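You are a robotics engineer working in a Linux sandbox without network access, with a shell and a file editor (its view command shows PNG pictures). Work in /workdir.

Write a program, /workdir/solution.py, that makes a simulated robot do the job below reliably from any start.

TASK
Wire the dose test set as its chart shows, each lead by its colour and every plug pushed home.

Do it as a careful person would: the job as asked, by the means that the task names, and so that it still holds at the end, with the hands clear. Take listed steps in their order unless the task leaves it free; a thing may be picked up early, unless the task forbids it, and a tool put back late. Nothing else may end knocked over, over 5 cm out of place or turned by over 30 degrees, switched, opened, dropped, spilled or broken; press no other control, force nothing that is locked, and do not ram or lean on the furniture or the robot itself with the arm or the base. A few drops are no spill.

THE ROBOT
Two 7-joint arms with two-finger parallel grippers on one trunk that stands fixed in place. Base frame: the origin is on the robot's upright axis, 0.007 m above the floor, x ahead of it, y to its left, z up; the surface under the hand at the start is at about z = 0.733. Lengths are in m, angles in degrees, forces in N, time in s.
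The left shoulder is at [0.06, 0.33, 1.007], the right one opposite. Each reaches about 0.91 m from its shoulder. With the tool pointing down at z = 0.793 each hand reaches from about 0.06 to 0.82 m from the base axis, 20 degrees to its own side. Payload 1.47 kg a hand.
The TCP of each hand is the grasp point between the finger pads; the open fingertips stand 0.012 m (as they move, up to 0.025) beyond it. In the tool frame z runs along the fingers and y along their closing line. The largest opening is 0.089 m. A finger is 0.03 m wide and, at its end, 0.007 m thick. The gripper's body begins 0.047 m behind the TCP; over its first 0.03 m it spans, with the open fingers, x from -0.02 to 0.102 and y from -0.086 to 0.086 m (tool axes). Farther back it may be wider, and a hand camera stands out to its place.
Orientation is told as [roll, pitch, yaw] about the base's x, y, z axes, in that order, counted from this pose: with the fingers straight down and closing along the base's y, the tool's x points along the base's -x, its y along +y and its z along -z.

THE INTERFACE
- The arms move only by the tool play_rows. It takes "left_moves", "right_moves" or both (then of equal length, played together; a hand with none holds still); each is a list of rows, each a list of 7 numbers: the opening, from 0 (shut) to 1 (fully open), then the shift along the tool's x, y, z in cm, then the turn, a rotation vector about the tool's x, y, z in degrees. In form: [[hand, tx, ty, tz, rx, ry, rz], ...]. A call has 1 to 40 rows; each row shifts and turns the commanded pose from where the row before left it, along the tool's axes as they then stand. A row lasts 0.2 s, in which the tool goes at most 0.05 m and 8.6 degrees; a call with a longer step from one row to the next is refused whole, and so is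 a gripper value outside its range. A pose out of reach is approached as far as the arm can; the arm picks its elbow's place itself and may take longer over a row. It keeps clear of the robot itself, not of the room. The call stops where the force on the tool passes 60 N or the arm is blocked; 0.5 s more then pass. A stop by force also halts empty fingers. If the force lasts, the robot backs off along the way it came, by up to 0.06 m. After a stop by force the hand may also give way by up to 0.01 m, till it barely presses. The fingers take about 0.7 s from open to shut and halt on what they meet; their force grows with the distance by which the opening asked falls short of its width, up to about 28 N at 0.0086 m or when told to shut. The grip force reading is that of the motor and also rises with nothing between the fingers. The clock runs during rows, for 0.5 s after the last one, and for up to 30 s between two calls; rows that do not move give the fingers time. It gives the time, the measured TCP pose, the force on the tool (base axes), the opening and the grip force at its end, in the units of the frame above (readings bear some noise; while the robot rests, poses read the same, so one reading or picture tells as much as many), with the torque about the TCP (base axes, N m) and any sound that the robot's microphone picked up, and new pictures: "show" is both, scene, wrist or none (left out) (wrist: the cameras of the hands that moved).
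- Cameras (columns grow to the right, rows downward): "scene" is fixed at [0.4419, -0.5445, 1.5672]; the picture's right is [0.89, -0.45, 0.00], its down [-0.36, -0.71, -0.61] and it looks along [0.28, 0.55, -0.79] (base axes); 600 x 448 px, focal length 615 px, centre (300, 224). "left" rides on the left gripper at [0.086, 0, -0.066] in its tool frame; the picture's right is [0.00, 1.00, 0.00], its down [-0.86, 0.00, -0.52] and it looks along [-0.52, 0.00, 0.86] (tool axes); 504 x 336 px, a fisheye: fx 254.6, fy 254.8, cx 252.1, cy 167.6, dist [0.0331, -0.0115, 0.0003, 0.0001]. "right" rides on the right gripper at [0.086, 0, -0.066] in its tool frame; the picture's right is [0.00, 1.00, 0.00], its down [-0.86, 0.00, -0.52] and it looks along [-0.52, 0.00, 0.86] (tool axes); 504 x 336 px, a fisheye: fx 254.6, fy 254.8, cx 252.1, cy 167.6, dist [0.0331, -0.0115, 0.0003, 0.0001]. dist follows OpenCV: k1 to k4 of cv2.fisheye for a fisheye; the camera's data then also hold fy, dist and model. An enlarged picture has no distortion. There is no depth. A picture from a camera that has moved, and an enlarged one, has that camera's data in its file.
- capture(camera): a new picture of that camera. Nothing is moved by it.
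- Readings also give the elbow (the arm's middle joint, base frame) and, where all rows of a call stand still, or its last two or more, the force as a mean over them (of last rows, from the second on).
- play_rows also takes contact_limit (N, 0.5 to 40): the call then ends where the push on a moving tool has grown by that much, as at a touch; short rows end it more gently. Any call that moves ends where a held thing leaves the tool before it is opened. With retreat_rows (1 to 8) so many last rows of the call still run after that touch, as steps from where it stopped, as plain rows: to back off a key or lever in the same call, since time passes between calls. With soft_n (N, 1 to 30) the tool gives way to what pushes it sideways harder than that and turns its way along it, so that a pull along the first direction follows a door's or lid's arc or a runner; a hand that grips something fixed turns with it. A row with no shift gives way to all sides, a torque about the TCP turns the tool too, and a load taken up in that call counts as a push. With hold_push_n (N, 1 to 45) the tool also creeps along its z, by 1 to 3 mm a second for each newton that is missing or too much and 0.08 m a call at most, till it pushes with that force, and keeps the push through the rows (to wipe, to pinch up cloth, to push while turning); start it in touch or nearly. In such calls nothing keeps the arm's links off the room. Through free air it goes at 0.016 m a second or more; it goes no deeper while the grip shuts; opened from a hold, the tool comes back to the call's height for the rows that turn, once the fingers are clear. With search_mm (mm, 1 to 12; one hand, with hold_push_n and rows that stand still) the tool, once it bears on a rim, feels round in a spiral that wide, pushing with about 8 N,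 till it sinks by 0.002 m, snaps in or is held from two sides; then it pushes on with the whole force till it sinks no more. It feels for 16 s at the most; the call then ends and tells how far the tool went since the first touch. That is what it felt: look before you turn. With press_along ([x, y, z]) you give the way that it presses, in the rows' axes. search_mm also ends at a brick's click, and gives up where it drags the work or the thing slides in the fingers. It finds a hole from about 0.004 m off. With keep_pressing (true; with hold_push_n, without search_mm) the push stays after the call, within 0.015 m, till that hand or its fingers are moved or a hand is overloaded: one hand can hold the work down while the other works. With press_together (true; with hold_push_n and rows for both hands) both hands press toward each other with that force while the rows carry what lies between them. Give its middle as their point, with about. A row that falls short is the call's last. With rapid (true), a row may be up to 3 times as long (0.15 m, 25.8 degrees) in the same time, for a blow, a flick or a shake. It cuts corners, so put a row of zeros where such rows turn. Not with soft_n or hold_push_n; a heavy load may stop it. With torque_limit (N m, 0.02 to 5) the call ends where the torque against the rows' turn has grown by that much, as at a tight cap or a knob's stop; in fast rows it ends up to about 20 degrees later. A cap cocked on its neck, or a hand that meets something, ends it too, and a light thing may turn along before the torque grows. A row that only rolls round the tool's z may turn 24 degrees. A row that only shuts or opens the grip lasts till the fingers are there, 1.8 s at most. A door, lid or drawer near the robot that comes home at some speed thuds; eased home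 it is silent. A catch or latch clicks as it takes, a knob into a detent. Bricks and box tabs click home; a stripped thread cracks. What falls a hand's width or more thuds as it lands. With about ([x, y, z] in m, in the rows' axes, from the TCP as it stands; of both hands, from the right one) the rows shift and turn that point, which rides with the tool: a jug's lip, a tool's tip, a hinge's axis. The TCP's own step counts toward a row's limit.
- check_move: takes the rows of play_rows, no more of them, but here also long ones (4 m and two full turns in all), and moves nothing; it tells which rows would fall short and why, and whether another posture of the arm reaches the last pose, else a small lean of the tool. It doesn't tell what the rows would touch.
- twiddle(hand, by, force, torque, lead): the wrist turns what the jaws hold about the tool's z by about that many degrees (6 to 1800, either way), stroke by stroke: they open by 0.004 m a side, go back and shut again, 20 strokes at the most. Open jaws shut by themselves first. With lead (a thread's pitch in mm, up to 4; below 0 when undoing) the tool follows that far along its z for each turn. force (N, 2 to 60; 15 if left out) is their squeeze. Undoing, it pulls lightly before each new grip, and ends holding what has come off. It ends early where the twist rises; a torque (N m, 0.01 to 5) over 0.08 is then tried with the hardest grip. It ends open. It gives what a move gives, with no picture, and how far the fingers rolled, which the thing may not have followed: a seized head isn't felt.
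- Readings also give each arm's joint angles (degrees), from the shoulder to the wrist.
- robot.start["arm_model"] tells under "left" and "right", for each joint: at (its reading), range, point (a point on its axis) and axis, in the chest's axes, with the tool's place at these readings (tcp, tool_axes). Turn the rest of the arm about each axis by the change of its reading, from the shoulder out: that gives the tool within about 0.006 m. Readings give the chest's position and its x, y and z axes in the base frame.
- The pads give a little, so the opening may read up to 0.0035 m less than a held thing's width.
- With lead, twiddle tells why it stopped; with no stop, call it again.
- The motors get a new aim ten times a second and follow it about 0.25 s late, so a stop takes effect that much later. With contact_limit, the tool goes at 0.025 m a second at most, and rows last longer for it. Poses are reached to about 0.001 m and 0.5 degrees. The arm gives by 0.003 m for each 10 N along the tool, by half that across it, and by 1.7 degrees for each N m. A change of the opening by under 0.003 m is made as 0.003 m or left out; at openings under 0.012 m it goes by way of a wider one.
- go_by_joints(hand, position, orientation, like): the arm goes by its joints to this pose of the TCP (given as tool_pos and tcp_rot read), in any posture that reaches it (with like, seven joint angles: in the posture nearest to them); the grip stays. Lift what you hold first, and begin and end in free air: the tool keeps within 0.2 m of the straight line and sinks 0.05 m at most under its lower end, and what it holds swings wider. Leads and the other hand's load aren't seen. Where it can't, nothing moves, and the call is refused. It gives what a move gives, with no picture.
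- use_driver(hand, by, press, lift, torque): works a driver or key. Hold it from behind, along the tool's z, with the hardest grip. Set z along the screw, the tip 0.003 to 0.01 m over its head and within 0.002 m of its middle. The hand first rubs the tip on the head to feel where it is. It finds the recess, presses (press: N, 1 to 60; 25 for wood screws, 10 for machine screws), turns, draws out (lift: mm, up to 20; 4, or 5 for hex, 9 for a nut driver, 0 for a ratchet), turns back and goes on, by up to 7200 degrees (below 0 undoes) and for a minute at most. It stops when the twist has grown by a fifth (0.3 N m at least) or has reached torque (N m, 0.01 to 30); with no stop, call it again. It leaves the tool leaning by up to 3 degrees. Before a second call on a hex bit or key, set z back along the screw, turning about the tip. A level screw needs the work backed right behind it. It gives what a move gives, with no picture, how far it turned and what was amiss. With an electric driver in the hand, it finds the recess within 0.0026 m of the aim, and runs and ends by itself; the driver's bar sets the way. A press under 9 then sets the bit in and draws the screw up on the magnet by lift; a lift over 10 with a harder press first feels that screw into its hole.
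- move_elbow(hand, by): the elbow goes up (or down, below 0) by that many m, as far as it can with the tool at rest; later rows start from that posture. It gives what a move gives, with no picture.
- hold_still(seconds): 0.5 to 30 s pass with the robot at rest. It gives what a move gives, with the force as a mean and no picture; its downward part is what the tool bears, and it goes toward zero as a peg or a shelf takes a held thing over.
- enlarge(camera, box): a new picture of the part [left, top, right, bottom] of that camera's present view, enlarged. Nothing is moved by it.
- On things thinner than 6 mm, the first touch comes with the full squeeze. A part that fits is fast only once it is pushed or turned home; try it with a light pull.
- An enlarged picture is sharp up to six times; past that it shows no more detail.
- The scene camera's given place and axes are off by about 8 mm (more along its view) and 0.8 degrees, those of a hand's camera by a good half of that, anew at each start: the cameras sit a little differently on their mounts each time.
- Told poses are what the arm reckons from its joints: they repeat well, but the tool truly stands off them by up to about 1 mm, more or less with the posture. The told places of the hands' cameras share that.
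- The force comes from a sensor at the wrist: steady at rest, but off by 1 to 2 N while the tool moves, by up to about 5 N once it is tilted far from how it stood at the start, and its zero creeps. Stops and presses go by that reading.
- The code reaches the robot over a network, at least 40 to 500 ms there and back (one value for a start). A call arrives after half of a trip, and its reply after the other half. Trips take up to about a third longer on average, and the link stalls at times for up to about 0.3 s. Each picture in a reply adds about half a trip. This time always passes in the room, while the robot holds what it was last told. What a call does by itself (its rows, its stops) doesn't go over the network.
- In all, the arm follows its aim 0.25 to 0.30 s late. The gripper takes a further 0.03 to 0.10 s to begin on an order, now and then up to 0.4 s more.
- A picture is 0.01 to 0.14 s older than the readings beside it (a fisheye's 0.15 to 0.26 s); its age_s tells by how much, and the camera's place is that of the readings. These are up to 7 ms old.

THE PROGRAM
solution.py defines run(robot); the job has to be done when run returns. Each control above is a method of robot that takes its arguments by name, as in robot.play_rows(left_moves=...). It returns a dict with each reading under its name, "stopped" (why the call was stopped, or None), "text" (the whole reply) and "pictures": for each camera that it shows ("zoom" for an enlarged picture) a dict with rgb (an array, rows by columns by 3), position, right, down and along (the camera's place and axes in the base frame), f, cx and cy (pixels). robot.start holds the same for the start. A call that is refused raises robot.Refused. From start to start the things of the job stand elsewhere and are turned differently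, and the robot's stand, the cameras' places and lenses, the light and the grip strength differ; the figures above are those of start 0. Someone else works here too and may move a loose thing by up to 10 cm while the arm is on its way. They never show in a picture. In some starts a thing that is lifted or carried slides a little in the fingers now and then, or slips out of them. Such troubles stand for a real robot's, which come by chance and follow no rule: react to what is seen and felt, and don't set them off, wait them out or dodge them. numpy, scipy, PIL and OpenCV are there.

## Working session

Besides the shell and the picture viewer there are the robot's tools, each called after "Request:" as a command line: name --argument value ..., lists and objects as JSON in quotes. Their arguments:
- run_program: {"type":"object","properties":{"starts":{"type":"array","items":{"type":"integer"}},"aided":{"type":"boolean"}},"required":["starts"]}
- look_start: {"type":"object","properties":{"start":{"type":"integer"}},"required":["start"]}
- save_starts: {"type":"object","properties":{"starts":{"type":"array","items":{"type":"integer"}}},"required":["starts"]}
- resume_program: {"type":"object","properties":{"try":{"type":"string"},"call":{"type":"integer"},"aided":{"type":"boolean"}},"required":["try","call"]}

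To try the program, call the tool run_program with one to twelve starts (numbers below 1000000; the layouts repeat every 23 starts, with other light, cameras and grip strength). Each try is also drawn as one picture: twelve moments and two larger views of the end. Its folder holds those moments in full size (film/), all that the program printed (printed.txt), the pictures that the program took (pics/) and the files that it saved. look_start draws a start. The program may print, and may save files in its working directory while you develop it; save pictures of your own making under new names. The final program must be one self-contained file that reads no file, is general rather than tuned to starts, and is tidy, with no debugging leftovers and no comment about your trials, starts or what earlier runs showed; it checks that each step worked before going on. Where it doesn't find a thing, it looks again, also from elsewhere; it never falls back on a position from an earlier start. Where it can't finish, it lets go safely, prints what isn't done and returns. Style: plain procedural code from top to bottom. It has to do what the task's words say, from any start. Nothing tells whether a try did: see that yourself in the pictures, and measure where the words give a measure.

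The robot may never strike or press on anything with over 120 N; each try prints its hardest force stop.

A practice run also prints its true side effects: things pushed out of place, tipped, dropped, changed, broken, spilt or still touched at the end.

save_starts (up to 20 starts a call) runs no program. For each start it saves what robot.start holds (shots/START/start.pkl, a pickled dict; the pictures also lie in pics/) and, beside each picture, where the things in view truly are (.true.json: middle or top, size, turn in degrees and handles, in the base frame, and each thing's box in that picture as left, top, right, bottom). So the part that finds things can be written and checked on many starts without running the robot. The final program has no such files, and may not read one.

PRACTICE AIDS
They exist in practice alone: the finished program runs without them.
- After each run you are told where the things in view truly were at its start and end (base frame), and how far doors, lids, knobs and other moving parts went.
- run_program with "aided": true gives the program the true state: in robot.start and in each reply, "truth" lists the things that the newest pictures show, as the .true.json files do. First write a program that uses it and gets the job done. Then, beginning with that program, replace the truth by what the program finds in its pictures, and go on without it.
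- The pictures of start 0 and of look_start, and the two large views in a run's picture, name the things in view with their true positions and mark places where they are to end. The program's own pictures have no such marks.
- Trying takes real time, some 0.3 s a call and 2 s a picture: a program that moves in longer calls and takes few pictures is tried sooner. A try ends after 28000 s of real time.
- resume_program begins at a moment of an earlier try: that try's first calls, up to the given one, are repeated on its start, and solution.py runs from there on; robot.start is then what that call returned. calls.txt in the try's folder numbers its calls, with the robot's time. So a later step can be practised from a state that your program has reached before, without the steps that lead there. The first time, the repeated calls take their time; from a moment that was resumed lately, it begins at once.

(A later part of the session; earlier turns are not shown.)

```bash
cd /workdir && cat src/00_head.py src/10_move.py
```

```text
"""Wire the dose test set: four leads, eight plugs, each pushed home in its socket.

The set is found in the pictures, and each hand's camera is calibrated on its sockets.
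Then, plug by plug: look over the mat, take a plug that the fingers can get at, see how
it sits in the fingers, line it up with its socket and push until it snaps in.

Poses are 4 x 4 matrices; lengths are in m and angles in degrees.
Set frame: origin on the mat below the middle of the box fronts, x into the boxes, z up.
Plug frame: origin in the middle of the body, x along the pin.
"""
from contextlib import suppress

import cv2
import numpy as np
from scipy import ndimage
from scipy.optimize import least_squares
from scipy.spatial import ConvexHull
from scipy.spatial.transform import Rotation

HANDS = {"left": 1, "right": -1}
OTHER = {"left": "right", "right": "left"}

# The wiring of the chart: each socket, its lead's colour and its place along the row.
# Sizes of the set and its plugs are nominal; their common scale is measured.
SOCKETS = {
    "ion chamber OUT": ("blue", 0.235),
    "printer DATA": ("white", 0.1391),
    "electrometer POWER": ("red", 0.05474),
    "electrometer kV": ("yellow", 0.01824),
    "electrometer DOSE": ("blue", -0.01824),
    "electrometer PRINT": ("white", -0.05474),
    "kV sensor OUT": ("yellow", -0.1391),
    "battery OUT": ("red", -0.235),
}
ORDER = ["electrometer DOSE", "electrometer POWER", "electrometer PRINT", "electrometer kV",
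         "ion chamber OUT", "battery OUT", "printer DATA", "kV sensor OUT"]
SOCKET_HEIGHT, LABEL_HEIGHT = 0.0398, 0.061
HOLE = {"blue": (0.0034,), "red": (0.003,), "yellow": (0.002,), "white": (0.0062, 0.0026)}
PIN = {"blue": 0.0287, "red": 0.0082, "yellow": 0.0127, "white": 0.0082}
COLOURS = list(PIN)
TINT = {"blue": (-2.4, 0, 2.4), "red": (1.0, -1.4, 0.4), "yellow": (0, 1.3, -1.3), "white": (0, 0.7, 0.8)}
HALF_LENGTH, SLEEVE_LENGTH, CORD_RADIUS, SKIN = 0.015, 0.009, 0.002, 0.0004
HALF_WIDTH = {"blue": 0.0067, "red": 0.0067, "yellow": 0.0067, "white": 0.0086}
HALF_HEIGHT = {"blue": 0.0067, "red": 0.0067, "yellow": 0.0067, "white": 0.0058}

# Boxes: middle along the row, half width, rough colour of the front and of the top.
BOXES = [
    (0.235, 0.034, (150, 150, 160), (205, 205, 215)),
    (0.139, 0.034, (155, 150, 145), (210, 205, 200)),
    (0.0, 0.075, (25, 80, 78), (60, 130, 125)),
    (-0.139, 0.034, (140, 80, 25), (170, 115, 55)),
    (-0.235, 0.034, (40, 40, 45), (85, 80, 70)),
]
BOX_DEPTH, BOX_HEIGHT = 0.08, 0.073
MAT_NEAR, MAT_HALF, MAT_THICKNESS = -0.235, 0.278, 0.008
MAT_COLOUR, TABLE_COLOUR = (88, 102, 110), (185, 200, 190)
ROUGH_MAT_Z = 0.747

PLUG_RATING, EDGE_RATING = 0.55, 0.62
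MAP_PITCH, LYING_HEIGHT = 0.001, 0.007
MAP_AXES = np.arange(-0.32, 0.006, MAP_PITCH), np.arange(-0.36, 0.36, MAP_PITCH)

SHOULDER, WRIST_REACH, WRIST_BEHIND, WRIST_OFFSET = (0.06, 0.33, 1.007), 0.64, 0.247, 0.076
FULL_OPENING, FINGER_REACH, FINGER_HALF, FINGER_THICKNESS = 0.089, 0.025, 0.015, 0.007
OPEN_TIP, SHUT_TIP = (0.0141, 0.0499, 0.012), (0, 0, FINGER_REACH)
CARRY_HEIGHT, HOVER_HEIGHT, CLEAR_HEIGHT, SURVEY_HEIGHT, SURVEY_BACK = 0.072, 0.14, 0.21, 0.315, 0.174
PUSHES, HOLD, MOST_GIVE = (8, 13, 18, 23, 28, 33, 38, 44), np.array([15.0, 0, 36]), 0.032
BLOCKED = 2.5
# The hand's outline from a fingertip backward: half size in x, y beyond the pad, z (tool axes).
HAND_OUTLINE = [(0.015, 0, 0.025), (0.015, 0.007, 0.025), (0.015, 0.012, 0.016), (0.015, 0.018, -0.012),
                (0.008, 0.034, -0.028), (0.008, 0.051, -0.044), (0.02, 0.045, -0.047), (0.02, 0.053, -0.07),
                (0.04, 0.045, -0.1)]
TOOL_DOWN = np.diag([-1.0, 1.0, -1.0, 1.0])


# ---------------------------------------------------------------- geometry

def pose(position=(0, 0, 0), yaw=0.0, pitch=0.0, roll=0.0):
    matrix = np.eye(4)
    matrix[:3, :3] = Rotation.from_euler("xyz", [roll, pitch, yaw], degrees=True).as_matrix()
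    matrix[:3, 3] = position
    return matrix


def tool_pose(position, yaw=0.0, lean=0.0, roll=0.0):
    """A hand that faces along yaw, its fingers leaning forward from straight down."""
    return pose(position, yaw, -lean, roll) @ TOOL_DOWN


def inverse(matrix):
    return np.linalg.inv(matrix)


def apply(matrix, points):
    return np.asarray(points, float) @ matrix[:3, :3].T + matrix[:3, 3]


def apply_each(matrices, points):
    return points @ matrices[:, :3, :3].transpose(0, 2, 1) + matrices[:, None, :3, 3]


def shifted(matrix, by):
    return pose(by) @ matrix


def angles(matrix):
    """Yaw, pitch and roll of a pose."""
    return Rotation.from_matrix(matrix[:3, :3]).as_euler("xyz", degrees=True)[::-1]


def wrap(angle, period=360.0):
    return (angle + period / 2) % period - period / 2


def lattice(*axes):
    return np.stack(np.meshgrid(*axes, indexing="ij"), -1).astype(float)


def best_pose(rate, centre, steps, counts):
    """The best rated pose, and its rating, on a lattice of shifts and turns in the centre's axes."""
    moves = lattice(*[step * np.arange(-n, n + 1) for step, n in zip(steps, counts)]).reshape(-1, 6)
    poses = np.tile(np.eye(4), (len(moves), 1, 1))
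    poses[:, :3, 3] = moves[:, :3]
    poses[:, :3, :3] = Rotation.from_rotvec(moves[:, 3:], degrees=True).as_matrix()
    poses = centre @ poses
    ratings = np.concatenate([rate(poses[first:first + 2000]) for first in range(0, len(poses), 2000)])
    return poses[ratings.argmax()], ratings.max()


# ---------------------------------------------------------------- pictures

def as_view(picture):
    """A picture with its camera's told pose in the base frame."""
    camera = np.eye(4)
    axes = np.column_stack([picture["right"], picture["down"], picture["along"]])
    camera[:3, :3] = Rotation.from_matrix(axes).as_matrix()
    camera[:3, 3] = picture["position"]
    return dict(picture, told=camera, camera=camera)


def project(view, points):
    local = apply(inverse(view["camera"]), points)
    flat = local[..., :2] / np.maximum(local[..., 2:], 1e-3)
    if view.get("model") == "fisheye":
        radius = np.maximum(np.linalg.norm(flat, axis=-1, keepdims=True), 1e-9)
        angle = np.arctan(radius)
        bend = 1 + sum(k * angle ** (2 * i + 2) for i, k in enumerate(view["dist"]))
        flat = flat * angle * bend / radius
    return flat * view["f"] + [view["cx"], view["cy"]]


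def in_picture(view, pixels, margin=0):
    height, width = view["rgb"].shape[:2]
    return np.all((pixels >= margin) & (pixels <= np.array([width, height]) - 1 - margin), -1)


def sample(image, pixels):
    """The image's values at a two-dimensional array of pixel places."""
    return cv2.remap(np.asarray(image, np.float32), pixels.astype(np.float32), None,
                     cv2.INTER_LINEAR, borderMode=cv2.BORDER_REPLICATE)


def band(outside, inner, outer, pitch):
    """Weights that average over the places whose distance outside a shape lies in a range."""
    mask = np.clip(0.5 + (outer - outside) / pitch, 0, 1) - np.clip(0.5 + (inner - outside) / pitch, 0, 1)
    return (mask / mask.sum()).astype(np.float32)


def peak(values):
    """Row and column of the highest value, to a fraction; None if that is on the border."""
    row, column = np.unravel_index(values.argmax(), values.shape)
    if not (0 < row < values.shape[0] - 1 and 0 < column < values.shape[1] - 1):
        return None
    lines = values[row - 1:row + 2, column], values[row, column - 1:column + 2]
    return np.array([row, column]) + [(a - c) / (2 * (a + c - 2 * b) - 1e-12) for a, b, c in lines]


# ---------------------------------------------------------------- moving and looking

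def hand_pose(job, hand):
    roll, pitch, yaw = job["now"][hand + "_tcp_rot"]
    return pose(job["now"][hand + "_tool_pos"], yaw, pitch, roll) @ TOOL_DOWN


def hand_force(job, hand):
    """The force on a hand, in the set's axes."""
    return job["now"][hand + "_contact_force"] @ job["set"][:3, :3]


def hand_opening(job, hand):
    return job["now"][hand + "_opening"]


def heading(hand, tool):
    """Which way a hand faces, counted the way round that its wrist can turn."""
    middle = 135 * HANDS[hand]
    return middle + wrap(np.degrees(np.arctan2(-tool[1, 0], -tool[0, 0])) - middle)


def nearer_hand(along):
    return "left" if along > 0 else "right"


def shoulder(hand):
    return np.multiply(SHOULDER, [1, HANDS[hand], 1])


def stretch(hand, tool):
    """The share of its reach that an arm needs for a pose; over 1 if it can't take the pose."""
    if not -25 < HANDS[hand] * heading(hand, tool) < 290:
        return np.inf
    x, y, z = apply(inverse(tool), shoulder(hand))
    return np.hypot(np.hypot(x, y) - WRIST_OFFSET, z + WRIST_BEHIND) / WRIST_REACH


def rows_between(start, goal, grip, step):
    shift = goal[:3, 3] - start[:3, 3]
    turn = Rotation.from_matrix(start[:3, :3].T @ goal[:3, :3]).as_rotvec(degrees=True)
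    count = int(np.ceil(max(np.linalg.norm(shift) / step, np.linalg.norm(turn) / 8.0, 1)))
    axes, rows = start[:3, :3], []
    for _ in range(count):
        rows.append([grip, *(100 * shift @ axes / count).tolist(), *(turn / count).tolist()])
        axes = axes @ Rotation.from_rotvec(turn / count, degrees=True).as_matrix()
    return rows


def rows_along(job, hand, path, step):
    poses = [job["aim"][hand]]
    for goal in path:
        turn = heading(hand, goal) - heading(hand, poses[-1])
        if abs(turn) > 120:
            halfway = pose(yaw=turn / 2) @ poses[-1]
            halfway[:3, 3] = (poses[-1] + goal)[:3, 3] / 2
            poses.append(halfway)
        poses.append(goal)
    return [row for a, b in zip(poses, poses[1:]) for row in rows_between(a, b, job["grip"][hand], step)]


def still_rows(job, hand, count):
    return [[job["grip"][hand]] + [0.0] * 6] * count


def play(job, **arguments):
    job["now"], job["at_rest"] = job["robot"].play_rows(**arguments), False
    job["snapped"] |= "snap" in str(job["now"].get("heard"))
    return not job["now"]["stopped"]


def move_hands(job, paths, step=0.04, **options):
    """Move each hand through its list of poses; False if the move was stopped or fell short."""
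    rows = {hand: rows_along(job, hand, path, step) for hand, path in paths.items()}
    length = max(len(own) for own in rows.values()) + 1
    rows = {hand + "_moves": own + still_rows(job, hand, length - len(own)) for hand, own in rows.items()}
    arrived = all(play(job, **{key: own[first:first + 40] for key, own in rows.items()}, **options)
                  for first in range(0, length, 40))
    for hand, path in paths.items():
        reached = hand_pose(job, hand)
        miss = inverse(reached) @ path[-1]
        if arrived and np.linalg.norm(miss[:3, 3]) > 0.005: dbg("SHORT", hand, miss[:3, 3] * 1000, angles(miss))  # dbg
        arrived &= np.linalg.norm(miss[:3, 3]) < 0.012 and np.abs(angles(miss)).max() < 3
        # The commanded pose isn't told: it lies between the one asked for and the measured one.
        share = 0.6 if arrived else 0.0
        job["aim"][hand] = reached @ pose(share * miss[:3, 3], *share * angles(miss))
    return arrived


def move(job, hand, *path, **options):
    """Move a hand through poses that are given in the set frame."""
    return move_hands(job, {hand: [job["set"] @ goal for goal in path]}, **options)


def feel(job, hand, goal, **options):
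    """Move slowly and stop at a touch. A first stop may be the sensor's noise, so it is tried again."""
    return any(move(job, hand, goal, contact_limit=6, **options) for _ in range(2))


def aim_in_set(job, hand, by=(0, 0, 0)):
    return shifted(inverse(job["set"]) @ job["aim"][hand], by)


def tool_in_set(job, hand):
    return inverse(job["set"]) @ hand_pose(job, hand)


def settle(job, hand, point, goal):
    """Bring a point that rides with the tool onto its goal (set frame), by the measured pose."""
    for _ in range(2):
        miss = goal - apply(tool_in_set(job, hand), point)
        if np.linalg.norm(miss) > 0.0007:
            move(job, hand, aim_in_set(job, hand, np.clip(0.85 * miss, -0.005, 0.005)))


def set_opening(job, hand, opening, wait=True):
    job["grip"][hand] = float(min(opening / FULL_OPENING, 1.0))
    if wait:
        play(job, **{hand + "_moves": still_rows(job, hand, 3)})


def look(job, hand, points):
    """An enlarged picture of points of the set frame, with its camera's calibrated pose."""
    if not job["at_rest"]:
        job["now"], job["at_rest"] = job["robot"].hold_still(seconds=0.5), True
    tool = hand_pose(job, hand)
    lens = dict(job["lens"][hand], camera=tool @ job["mount"][hand] @ job["skew"][hand])
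    height, width = lens["rgb"].shape[:2]
    pixels = project(lens, apply(job["set"], np.reshape(points, (-1, 3))))
    middle = (pixels.min(0) + pixels.max(0)) / 2
    half = int(np.clip(np.ptp(pixels, axis=0).max() / 2, 42, height / 2))
    column, row = np.clip(middle, half, [width - half, height - half]).astype(int).tolist()
    reply = job["robot"].enlarge(camera=hand, box=[column - half, row - half, column + half, row + half])
    view = as_view(reply["pictures"]["zoom"])
    return dict(view, camera=view["told"] @ job["skew"][hand], hand=hand, mount=inverse(tool) @ view["told"])


def rest_pose(job, hand):
    side = HANDS[hand]
    return tool_pose([0.36, side * max(0.4, side * job["set"][1, 3] + 0.42), 1.06], 30 * side)


def mend_posture(job, hand):
    """Give an arm that has wound its joints toward their stops the posture of the start again."""
    robot = job["robot"]
    with suppress(robot.Refused):
        job["now"] = robot.go_by_joints(hand=hand, position=[0.36, 0.27 * HANDS[hand], 1.08],
                                        orientation=[0, 0, 0], like=job["posture"][hand])
        job["aim"][hand], job["at_rest"] = hand_pose(job, hand), False
    dbg("MENDED", hand, job["now"][hand + "_joint angles"][:3])


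def travel(job, hand, goal):
    """Take a hand to a pose high over the set, and the other one out of its way."""
    paths = {hand: [job["set"] @ goal], OTHER[hand]: [rest_pose(job, OTHER[hand])]}
    return move_hands(job, paths) or move(job, hand, goal)
```

```bash
cd /workdir && cat src/50_grasp.py src/55_held.py
```

```text
# ---------------------------------------------------------------- choosing a grasp

def obstacle_heights(job):
    """A map of how high the leads stand: cords are thin, plugs and their pins are higher."""
    disc = cv2.getStructuringElement(cv2.MORPH_ELLIPSE, (10, 10))
    bulk = cv2.morphologyEx(job["map"], cv2.MORPH_OPEN, disc).max(-1)
    heights = 0.0045 * job["map"].max(-1) ** 2 + 0.009 * bulk ** 2
    for name, plug in job["loose"].items():
        colour = SOCKETS[name][0]
        along, across, _ = np.moveaxis(apply(inverse(plug), lattice(*MAP_AXES, [0])[:, :, 0]), -1, 0)
        heights[(along > HALF_LENGTH) & (along < HALF_LENGTH + PIN[colour]) & (abs(across) < HOLE[colour][0])] = 0.009
    return heights


def hand_points(opening):
    outline = np.array(HAND_OUTLINE) + [0, opening / 2, 0]
    outline = np.r_[outline, (outline[1:] + outline[:-1]) / 2]
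    camera = lattice([0.069, 0.103], [-0.017, 0.017], [-0.083, -0.049]).reshape(-1, 3)
    return np.concatenate([outline * [x, y, 1] for x in (1, -1) for y in (1, -1)] + [camera])


def hits_set(job, points):
    """Whether any point (set frame) comes near the boxes or a plug that is already in."""
    x, y, z = points.T / job["scale"]
    hit = (np.abs(y) < MAT_HALF) & (x > -0.003) & (z < BOX_HEIGHT + np.where(x > 0.012, 0.018, 0.004))
    for name in job["entered"]:
        hit |= (x > -0.05) & (np.abs(y - SOCKETS[name][1]) < 0.013) & (z < SOCKET_HEIGHT + 0.011)
    return hit.any()


def grip_pose(lean, roll, opening, height):
    """A hand with its fingers just behind a plug's face and their lowest corner at a height (plug frame)."""
    tool = pose(roll=roll) @ tool_pose([0, 0, 0], 0, lean)
    outer = opening / 2 + FINGER_THICKNESS
    corners = apply(tool, lattice([-FINGER_HALF, FINGER_HALF], [-outer, outer], [FINGER_REACH]).reshape(-1, 3))
    rise = height - corners[:, 2].min()
    return shifted(tool, [HALF_LENGTH - 0.0055 - corners[:, 0].max(), -rise * np.tan(np.radians(roll)), rise])


def seat_pose(job, name):
    return pose(socket_point(job, name) - [HALF_LENGTH * job["scale"], 0, 0])


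def possible_grasps(job, heights, thing, half_width, rolls, least_hold):
    """The ways in which a hand can get its fingers round a lying plug or cord, each with a cost."""
    grasps = []
    strip = lattice(np.arange(-0.023, 0.012, 0.001), np.arange(-0.025, 0.0255, 0.001), [0])[:, :, 0]
    around = on_map(heights, apply(thing, strip)) * (np.abs(strip[..., 1]) > half_width + 0.002)
    choices = lattice([2, 8, 14, 22, 30], np.union1d(rolls, np.negative(rolls)), [0.004, 0.002], [0, 0.004])
    for lean, roll, gap, clearance in choices.reshape(-1, 4):
        opening = 2 * (half_width + gap)
        grip = grip_pose(lean, roll, opening, clearance - thing[2, 3])
        edge = apply(grip, lattice(np.linspace(FINGER_HALF, -FINGER_HALF, 16), [0], [FINGER_REACH])[:, 0, 0])
        hold = np.clip(0.45 - edge[:, 2] / min(half_width, 0.0056), 0, 1).mean()
        tool = thing @ grip
        if hold < least_hold or hits_set(job, apply(tool, hand_points(opening))):
            continue
        sole = thing[2, 3] + np.interp(strip[..., 0], edge[:, 0], edge[:, 2])
        sole = sole + strip[..., 1] * np.tan(np.radians(roll)) + 0.0007
        under = np.abs(strip[..., 1]) < opening / 2 + FINGER_THICKNESS + 0.0005
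        crowding = np.sum(np.maximum(around - sole, 0) ** 2 * under) / 0.0005
        cost = crowding + 0.4 / hold + abs(lean - 8) / 100 + abs(roll) / 20 + 0.3 * (gap < 0.003) + 50 * clearance
        for hand in HANDS:
            needed = stretch(hand, job["set"] @ tool)
            if needed < 1:
                grasps.append({"cost": cost + 0.3 * needed + 8 * max(needed - 0.94, 0), "hand": hand,
                               "tool": tool, "grip": grip, "opening": opening})
                grasps[-1]["info"] = dbg_info(lean, roll, gap * 1000, clearance * 1000, hold, crowding, needed)
    return grasps


def cheapest(plans):
    return min(plans, key=lambda plan: plan["cost"], default={"cost": np.inf})


def plan_plug(job, name, plug):
    """The best firm grasp of a plug; "serves" tells whether that hand can also put it into the socket."""
    colour = SOCKETS[name][0]
    rolls = (0, 4) if colour == "white" else (0, 4, 7)
    plans = possible_grasps(job, obstacle_heights(job), plug, HALF_WIDTH[colour] * job["scale"], rolls, 0.5)
    plans = [plan for plan in plans if plan["cost"] < BLOCKED]
    for plan in plans:
        hand, at_socket = plan["hand"], seat_pose(job, name) @ plan["grip"]
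        needed = stretch(hand, job["set"] @ shifted(at_socket, [0.02, 0, 0]))
        turn = abs(heading(hand, plan["tool"]) - heading(hand, at_socket))
        plan["serves"] = needed < 1 and HANDS[hand] * SOCKETS[name][1] > -0.1
        plan["cost"] += (8 * max(needed - 0.94, 0) if plan["serves"] else 1.5) + turn / 400 + (turn > 200)
    return cheapest(plans)


def free_spot(job, near, room, depths, sides=(-0.24, 0.24)):
    """A place on the mat with bare room around it, not far from a point and within ranges of x and y."""
    spots = lattice(np.arange(*sorted(depths), 0.004), np.arange(*sorted(sides), 0.004), [0])[:, :, 0] * job["scale"]
    crowding = on_map(cv2.GaussianBlur(obstacle_heights(job), (0, 0), room / MAP_PITCH), spots)
    cost = 100 * crowding + np.linalg.norm((spots - near)[..., :2], axis=-1)
    return spots[np.unravel_index(cost.argmin(), cost.shape)]


# ---------------------------------------------------------------- taking and laying down

def hover(job, places, back):
    """Take open hands high over the mat, at places along the row and so far back from the boxes."""
    for hand in places:
        set_opening(job, hand, FULL_OPENING, wait=False)
    return move_hands(job, {hand: [job["set"] @ tool_pose([-back, along, SURVEY_HEIGHT])]
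                            for hand, along in places.items()})


def look_over(job, places):
    """Look over the mat with hands at places along the row, and renew the map; False if the set is lost."""
    for farther in (0, 0, 0.036, -0.024):
        hover(job, places, SURVEY_BACK + farther)
        views = [look(job, hand, lattice([-0.3, 0.07], [along - 0.2, along + 0.2], [0]))
                 for hand, along in places.items()]
        dbg("survey" if len(places) > 1 else "side", views=views, job=job)
        if follow_set(job, views):
            for view, along in zip(views, places.values()):
                update_map(job, view, [-0.16, 1.2 * along], 0.185)
            return True
    return False


def look_closely(job, hand, thing):
    """Renew the map around a lying thing from right above it."""
    yaw = HANDS[hand] * np.clip(HANDS[hand] * heading(hand, thing @ TOOL_DOWN), -15, 280)
    stances = [pose([*thing[:2, 3], 0], way) @ tool_pose([0.025 - 0.0015 * lean, 0, HOVER_HEIGHT], 0, lean)
               for way in (yaw, 0) for lean in (0, 10, 20, 30)]
    travel(job, hand, min(stances, key=lambda stance: max(stretch(hand, job["set"] @ stance), 0.97)))
    view = look(job, hand, apply(thing, lattice([-0.06, 0.06], [-0.06, 0.06], [0])))
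    dbg("close", view=view, thing=thing, job=job)
    update_map(job, view, thing[:2, 3], 0.06)


def rise_clear(job, hand):
    """Take an empty hand up out of the cords' reach. If one holds it, slacken it and shake it off."""
    for turn in (25, -25, 50, -50):
        start = aim_in_set(job, hand)
        if feel(job, hand, shifted(start, [0, 0, max(CLEAR_HEIGHT - start[2, 3], 0)])):
            return
        caught = aim_in_set(job, hand)
        dbg("HOOKED", caught[:3, 3] * 1000, hand_force(job, hand))
        slack = np.clip([-0.07 - caught[0, 3], -0.3 * caught[1, 3], 0.12 - caught[2, 3]], -0.04, [0.04, 0.04, 0])
        feel(job, hand, shifted(caught, slack))
        set_opening(job, hand, FULL_OPENING if turn > 0 else 0.02)
        feel(job, hand, aim_in_set(job, hand) @ pose(yaw=-HANDS[hand] * turn))


def let_go(job, hand):
    """Open the fingers a little and draw them out the way they came."""
    if job["grip"][hand] == 0:
        set_opening(job, hand, hand_opening(job, hand) + 0.009)
    start = aim_in_set(job, hand)
    feel(job, hand, shifted(start, -0.025 * start[:3, 2]))
    rise_clear(job, hand)


def lower_fingers(job, plan):
    """Lower the open fingers round a lying thing; False if they don't get down."""
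    hand, tool = plan["hand"], plan["tool"]
    up = np.cross(tool[:3, 1], np.cross([0, 0, 1], tool[:3, 1]))
    above = shifted(tool, 0.018 * up)
    set_opening(job, hand, plan["opening"], wait=False)
    if travel(job, hand, shifted(above, [0, 0, HOVER_HEIGHT - 0.015 - above[2, 3]])) and feel(job, hand, above):
        settle(job, hand, SHUT_TIP, apply(above, SHUT_TIP))
        feel(job, hand, aim_in_set(job, hand, -0.0185 * up), step=0.003)
    early = (tool_in_set(job, hand) - tool)[2, 3]
    dbg("down", early * 1000, hand_force(job, hand)[2], bool(job["now"]["stopped"]))
    return early < 0.003 or apply(tool_in_set(job, hand), SHUT_TIP)[2] < 0.007


def take(job, plan, plug):
    """Grip a lying plug, if the fingers get down to it, and note how it should sit in the hand."""
    hand = plan["hand"]
    if lower_fingers(job, plan):
        set_opening(job, hand, 0)
        held = inverse(tool_in_set(job, hand)) @ plug
        job["held"] = pose(held[:3, 3] * [1, 0, 1], 0, np.degrees(np.arctan2(-held[2, 0], held[0, 0])))
        dbg("closed", hand_opening(job, hand) * 1000, hand_force(job, hand)[2])


def grips_something(job, hand):
    return job["grip"][hand] == 0 and hand_opening(job, hand) > 0.001


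def spans(job, hand, half_width):
    return -0.0022 < hand_opening(job, hand) - 2 * half_width * job["scale"] < 0.0018


def holds(job, hand, colour):
    return spans(job, hand, HALF_WIDTH[colour])


def carry(job, hand, goal):
    """Lift the held plug over the other leads and bring it above a goal; False if it is lost or caught."""
    start = aim_in_set(job, hand) @ job["held"]
    path = [shifted(start, [0, 0, max(0.03 - start[2, 3], 0)])]
    path += [shifted(end, [min(-0.09 - end[0, 3], 0), 0, CARRY_HEIGHT - end[2, 3]]) for end in (start, goal)]
    arrived = move(job, hand, *[plug @ inverse(job["held"]) for plug in path], contact_limit=8)
    dbg("carried", arrived, job["now"]["stopped"], hand_opening(job, hand), hand_force(job, hand))
    return arrived


def lay_down(job, hand, spot):
    """Put the plug on the mat if it is still held, at the spot if it gets there."""
    if grips_something(job, hand):
        carry(job, hand, spot)
        plug = tool_in_set(job, hand) @ job["held"]
        feel(job, hand, aim_in_set(job, hand, [0, 0, LYING_HEIGHT + 0.001 - plug[2, 3]]))


def pass_plug(job, giver, roll, grip):
    """Let the other hand take the held plug with a grip (plug frame) that is rolled about the plug's
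    axis against the present one; False if the plug stays with the giver."""
    taker, back = OTHER[giver], pose([0, 0, -0.04])
    tool = tool_in_set(job, giver) @ job["held"] @ pose(roll=roll) @ grip
    set_opening(job, taker, 0.03, wait=False)
    if move(job, taker, shifted(tool @ back, [0, 0.12 * HANDS[taker], 0]), tool @ back) and feel(job, taker, tool):
        settle(job, taker, SHUT_TIP, apply(tool, SHUT_TIP))
        set_opening(job, taker, 0)
    dbg("PASS", taker, hand_opening(job, taker) * 1000, hand_force(job, taker), job["now"]["stopped"])
    passed = 0.008 < hand_opening(job, taker) < 0.02
    free, job["held"] = (giver, inverse(grip)) if passed else (taker, job["held"])
    set_opening(job, free, 0.03)
    feel(job, free, aim_in_set(job, free) @ back)
    move(job, free, aim_in_set(job, free, [0, 0.12 * HANDS[free], 0]))
    return passed


def turn_flat(job, hand):
    """A flat plug that its cord's twist has stood on its narrow side won't stay down flat. Take it
    farther back, let the other hand give it a quarter turn in the air, and take it again."""
    side, helper, standing = HANDS[hand], OTHER[hand], aim_in_set(job, hand) @ job["held"]
    by_front = tool_pose([0.005, 0, 0], 180, 40) @ pose([FINGER_HALF, 0, -FINGER_REACH])
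    on_mat, by_back = [shifted(grip_pose(22, 0, 0.02, height), [-0.008, 0, 0]) for height in (-0.006, -0.013)]
    set_opening(job, hand, 0.02)
    feel(job, hand, shifted(standing, [0, 0, 0.003]) @ on_mat)
    feel(job, hand, standing @ on_mat)
    set_opening(job, hand, 0)
    job["held"] = inverse(on_mat)
    spot = pose([-0.18, -0.07 * side - job["set"][1, 3], 0], -15 * side - angles(job["set"])[0])
    held_out = spot @ pose([0, 0, 0.125], 0, -15)
    if carry(job, hand, spot) and feel(job, hand, held_out @ on_mat) and pass_plug(job, hand, 0, by_front):
        feel(job, helper, held_out @ pose(roll=90 * side) @ by_front)
        if not pass_plug(job, helper, -90 * side, by_back):
            lay_down(job, helper, spot)
            let_go(job, helper)
    move_hands(job, {helper: [rest_pose(job, helper)]})


def cord_grasps(job, heights, colour, near):
    """Ways to pinch a lead's cord, the cheaper the nearer they are to a point."""
    layer, plans = job["map"][..., COLOURS.index(colour)], []
    cord = np.array([map_point(*place) for place in np.argwhere((layer > 0.7) & (heights < 0.006))]).reshape(-1, 3)
    cord = cord[np.linalg.norm(cord - near, axis=1) > 0.03]
    for point in cord[np.argsort(np.linalg.norm(cord - near, axis=1))[40:500:30]]:
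        piece = cord[np.linalg.norm(cord - point, axis=1) < 0.012]
        way = np.linalg.svd(piece - piece.mean(0), full_matrices=False)[2][0]
        middle = pose([*piece.mean(0)[:2], 2 * CORD_RADIUS], np.degrees(np.arctan2(way[1], way[0])))
        plans += [dict(plan, cost=plan["cost"] + 20 * np.linalg.norm(point - near), toward=point)
                  for plan in grasps_around(job, heights, middle, 2 * CORD_RADIUS, 4, 0.6)]
    return plans


def grasps_around(job, heights, middle, half_width, most_roll, least_hold):
    """Grasps with the fingers' middle at a pose, the hand facing either way."""
    things = [middle @ pose(yaw=turn) @ pose([0.0055, 0, 0]) for turn in (0, 180)]
    return [plan for thing in things
            for plan in possible_grasps(job, heights, thing, half_width, range(0, most_roll + 1, 4), least_hold)]


def draw_clear(job, colour, plug, by_cord):
    """Bring a plug that can't be gripped well where it lies to a free place, by whatever part can be had."""
    heights, middle = obstacle_heights(job), plug[:3, 3]
    plans = cord_grasps(job, heights, colour, middle)
    body, sleeve, long_pin = (0, HALF_WIDTH[colour], 8, 0.35), (-0.032, 0.004, 28, 0.9), (0.033, 0.004, 28, 0.7)
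    for along, half_width, most_roll, least_hold in [body, sleeve] + [long_pin] * (PIN[colour] > 0.02):
        part = plug @ pose([along, 0, 0])
        plans += [dict(plan, cost=plan["cost"] + 2 * by_cord, toward=middle)
                  for plan in grasps_around(job, heights, part, half_width * job["scale"], most_roll, least_hold)]
    plan = cheapest(plans)
    dbg("draw", colour, plan["cost"], plan.get("hand"), plan.get("info"), apply(inverse(plug), apply(plan.get("tool", plug), [0, 0, 0.02]))[:2] * 1000)
    if plan["cost"] == np.inf:
        return
    hand = plan["hand"]
    if lower_fingers(job, plan):
        set_opening(job, hand, 0)
    if grips_something(job, hand):
        near = middle + np.clip(plan["toward"] - middle, -0.04, 0.04)
        spot = free_spot(job, near, 0.012, (-0.19, -0.077)) + [0, 0, LYING_HEIGHT + 0.002]
        turn = np.clip(np.clip(angles(plug)[0], -80, 80) - angles(plug)[0], -45, 45)
        goals = [pose(spot, share * turn) @ aim_in_set(job, hand, -middle) for share in (1, 0.5, 0)]
        goal = next((goal for goal in goals if stretch(hand, job["set"] @ goal) < 1
                     and not hits_set(job, apply(goal, hand_points(plan["opening"])))), goals[-1])
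        path = [shifted(end, [0, 0, 0.012]) for end in (aim_in_set(job, hand), goal)]
        dbg("shift", (spot - middle)[:2] * 1000, hand_opening(job, hand) * 1000)
        if move(job, hand, *path, goal, contact_limit=7):
            job["mistaken"][colour].clear()
        if job["now"]["stopped"]: dbg("DRAWSTOP", job["now"]["stopped"][:60])  # dbg
    let_go(job, hand)


# ---------------------------------------------------------------- a plug seen from close by

def plug_edges(job, colour, eye):
    """Points on the edges of a plug's body that show from the eye (plug frame), each with a
    direction across its edge, which points outward on the outline, and whether it is on the outline."""
    length, width, height = HALF_LENGTH - SKIN, HALF_WIDTH[colour] - SKIN, HALF_HEIGHT[colour] - SKIN
    if colour == "white":
        bevel = 0.0007
        rings = [(length, bevel), (length - bevel, 0), (bevel - length, 0), (-length, bevel)]
    else:
        bevel = 0.586 * width
        rings = [(length, 0), (0.0023 - length, 0), (-length, 0.001)]
    section = np.array([(0, y * (width - a), z * (height - b)) for y in (1, -1) for z in (1, -1)
                        for a, b in ((0, bevel), (bevel, 0))])
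    corners = np.concatenate([section * [1, 1 - inset / width, 1 - inset / height] + [x, 0, 0] for x, inset in rings])
    hull = ConvexHull(job["scale"] * corners)
    normals, facing = hull.equations[:, :3], hull.equations @ np.r_[eye, 1] > 0
    edges = []
    for face in np.flatnonzero(facing):
        for opposite, other in enumerate(hull.neighbors[face]):
            if normals[face] @ normals[other] < 0.95 and (face < other or not facing[other]):
                a, b = hull.points[np.delete(hull.simplices[face], opposite)]
                across = np.cross(b - a, a - eye)
                across *= np.sign(across @ a) / np.linalg.norm(across)
                count = round(np.linalg.norm(np.cross(b - a, eye)) / np.linalg.norm(eye) / 0.0015)
                edges += [(a + (b - a) * (i + 0.5) / count, across, not facing[other]) for i in range(count)]
    return [np.array(part) for part in zip(*edges)]


def edge_rater(job, view, colour, guess, blur):
    """A function that rates plug poses (set frame) by how their edges meet those of the view."""
    camera = inverse(job["set"]) @ view["camera"]
    eye = (inverse(guess) @ camera)[:3, 3]
    points, across, outline = plug_edges(job, colour, eye)
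    image = np.sqrt(cv2.GaussianBlur(np.float32(view["rgb"]), (0, 0), 0.6 * blur * view["f"] / np.linalg.norm(eye)))
    tint = np.array(TINT[colour]) / np.linalg.norm(TINT[colour])

    def rate(poses):
        inner, outer = [sample(image, project(dict(view, camera=camera), apply_each(poses, points + way * across)))
                        for way in (-blur, blur)]
        step = inner - outer
        return (np.tanh(np.linalg.norm(step, axis=-1)) + outline * np.tanh(step @ tint)).mean(1)

    return rate


def fit_held_plug(job, view, colour, expected):
    """The pose (set frame) of the plug between the fingers, in which it may have slid or tipped."""
    eye = (inverse(job["set"]) @ view["camera"])[:3, 3]

    def doubt(poses):
        moved = np.linalg.norm((poses - expected)[:, :3, 3], axis=1)
        tipped = np.linalg.norm((poses - expected)[:, :3, 0], axis=1)
        end_on = np.sum((eye - poses[:, :3, 3]) * poses[:, :3, 2], axis=1) < 0.015
        return 0.06 * (np.tanh(moved / 0.004) + np.tanh(tipped / 0.08)) + 0.2 * end_on

    stages = [(0.0007, [0.001, 0, 0.0007, 0, 3, 0], [9, 0, 9, 0, 7, 0]),
              (0.0003, [0.0005, 0.0002, 0.0003, 0, 1, 0], [4, 2, 4, 0, 3, 0]),
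              (0.0002, [0.0002, 0.0001, 0.0001, 0, 0.4, 0.5], [4, 1, 4, 0, 3, 1])]
    fits = []
    for roll, first in [(0, 0), (0, 1)] if colour == "white" else [(roll, 0) for roll in range(0, 45, 9)]:
        plug = expected
        for blur, steps, counts in stages[first:]:
            rate = edge_rater(job, view, colour, plug @ pose(roll=roll), blur)
            plug, rating = best_pose(lambda poses: rate(poses @ pose(roll=roll)) - doubt(poses), plug, steps, counts)
        fits.append((plug, rating))
    return max(fits, key=lambda fit: fit[1])


def plug_gap(job, hand, name):
    """Look at a socket: how far its plug stands off the panel, or None if no plug shows there."""
    colour, socket = SOCKETS[name][0], socket_point(job, name)
    view = look(job, hand, socket + [[-0.055, 0, 0], [0, 0, 0.036]])
    label = find_label(job, view, name, 0.007)
    if label is not None:
        socket = socket + label - socket_point(job, name, LABEL_HEIGHT)
    face, body = pose(socket - [0.008, 0, 0]), pose([-HALF_LENGTH * job["scale"], 0, 0])
    for blur, steps, counts in ((0.0007, [0.001, 0.0007, 0, 0, 2, 2], [10, 2, 0, 0, 4, 4]),
                                (0.0003, [0.0002, 0.0002, 0, 0, 0.7, 0.7], [6, 3, 0, 0, 3, 3])):
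        rate = edge_rater(job, view, colour, face @ body, blur)
        face, rating = best_pose(lambda faces: rate(faces @ body), face, steps, counts)
    dbg("gap", name, label is not None, (socket[0] - face[0, 3]) * 1000, angles(face)[:2], rating, view=view, name=name, job=job, plug=face @ body)
    return socket[0] - face[0, 3] if rating > EDGE_RATING else None
```

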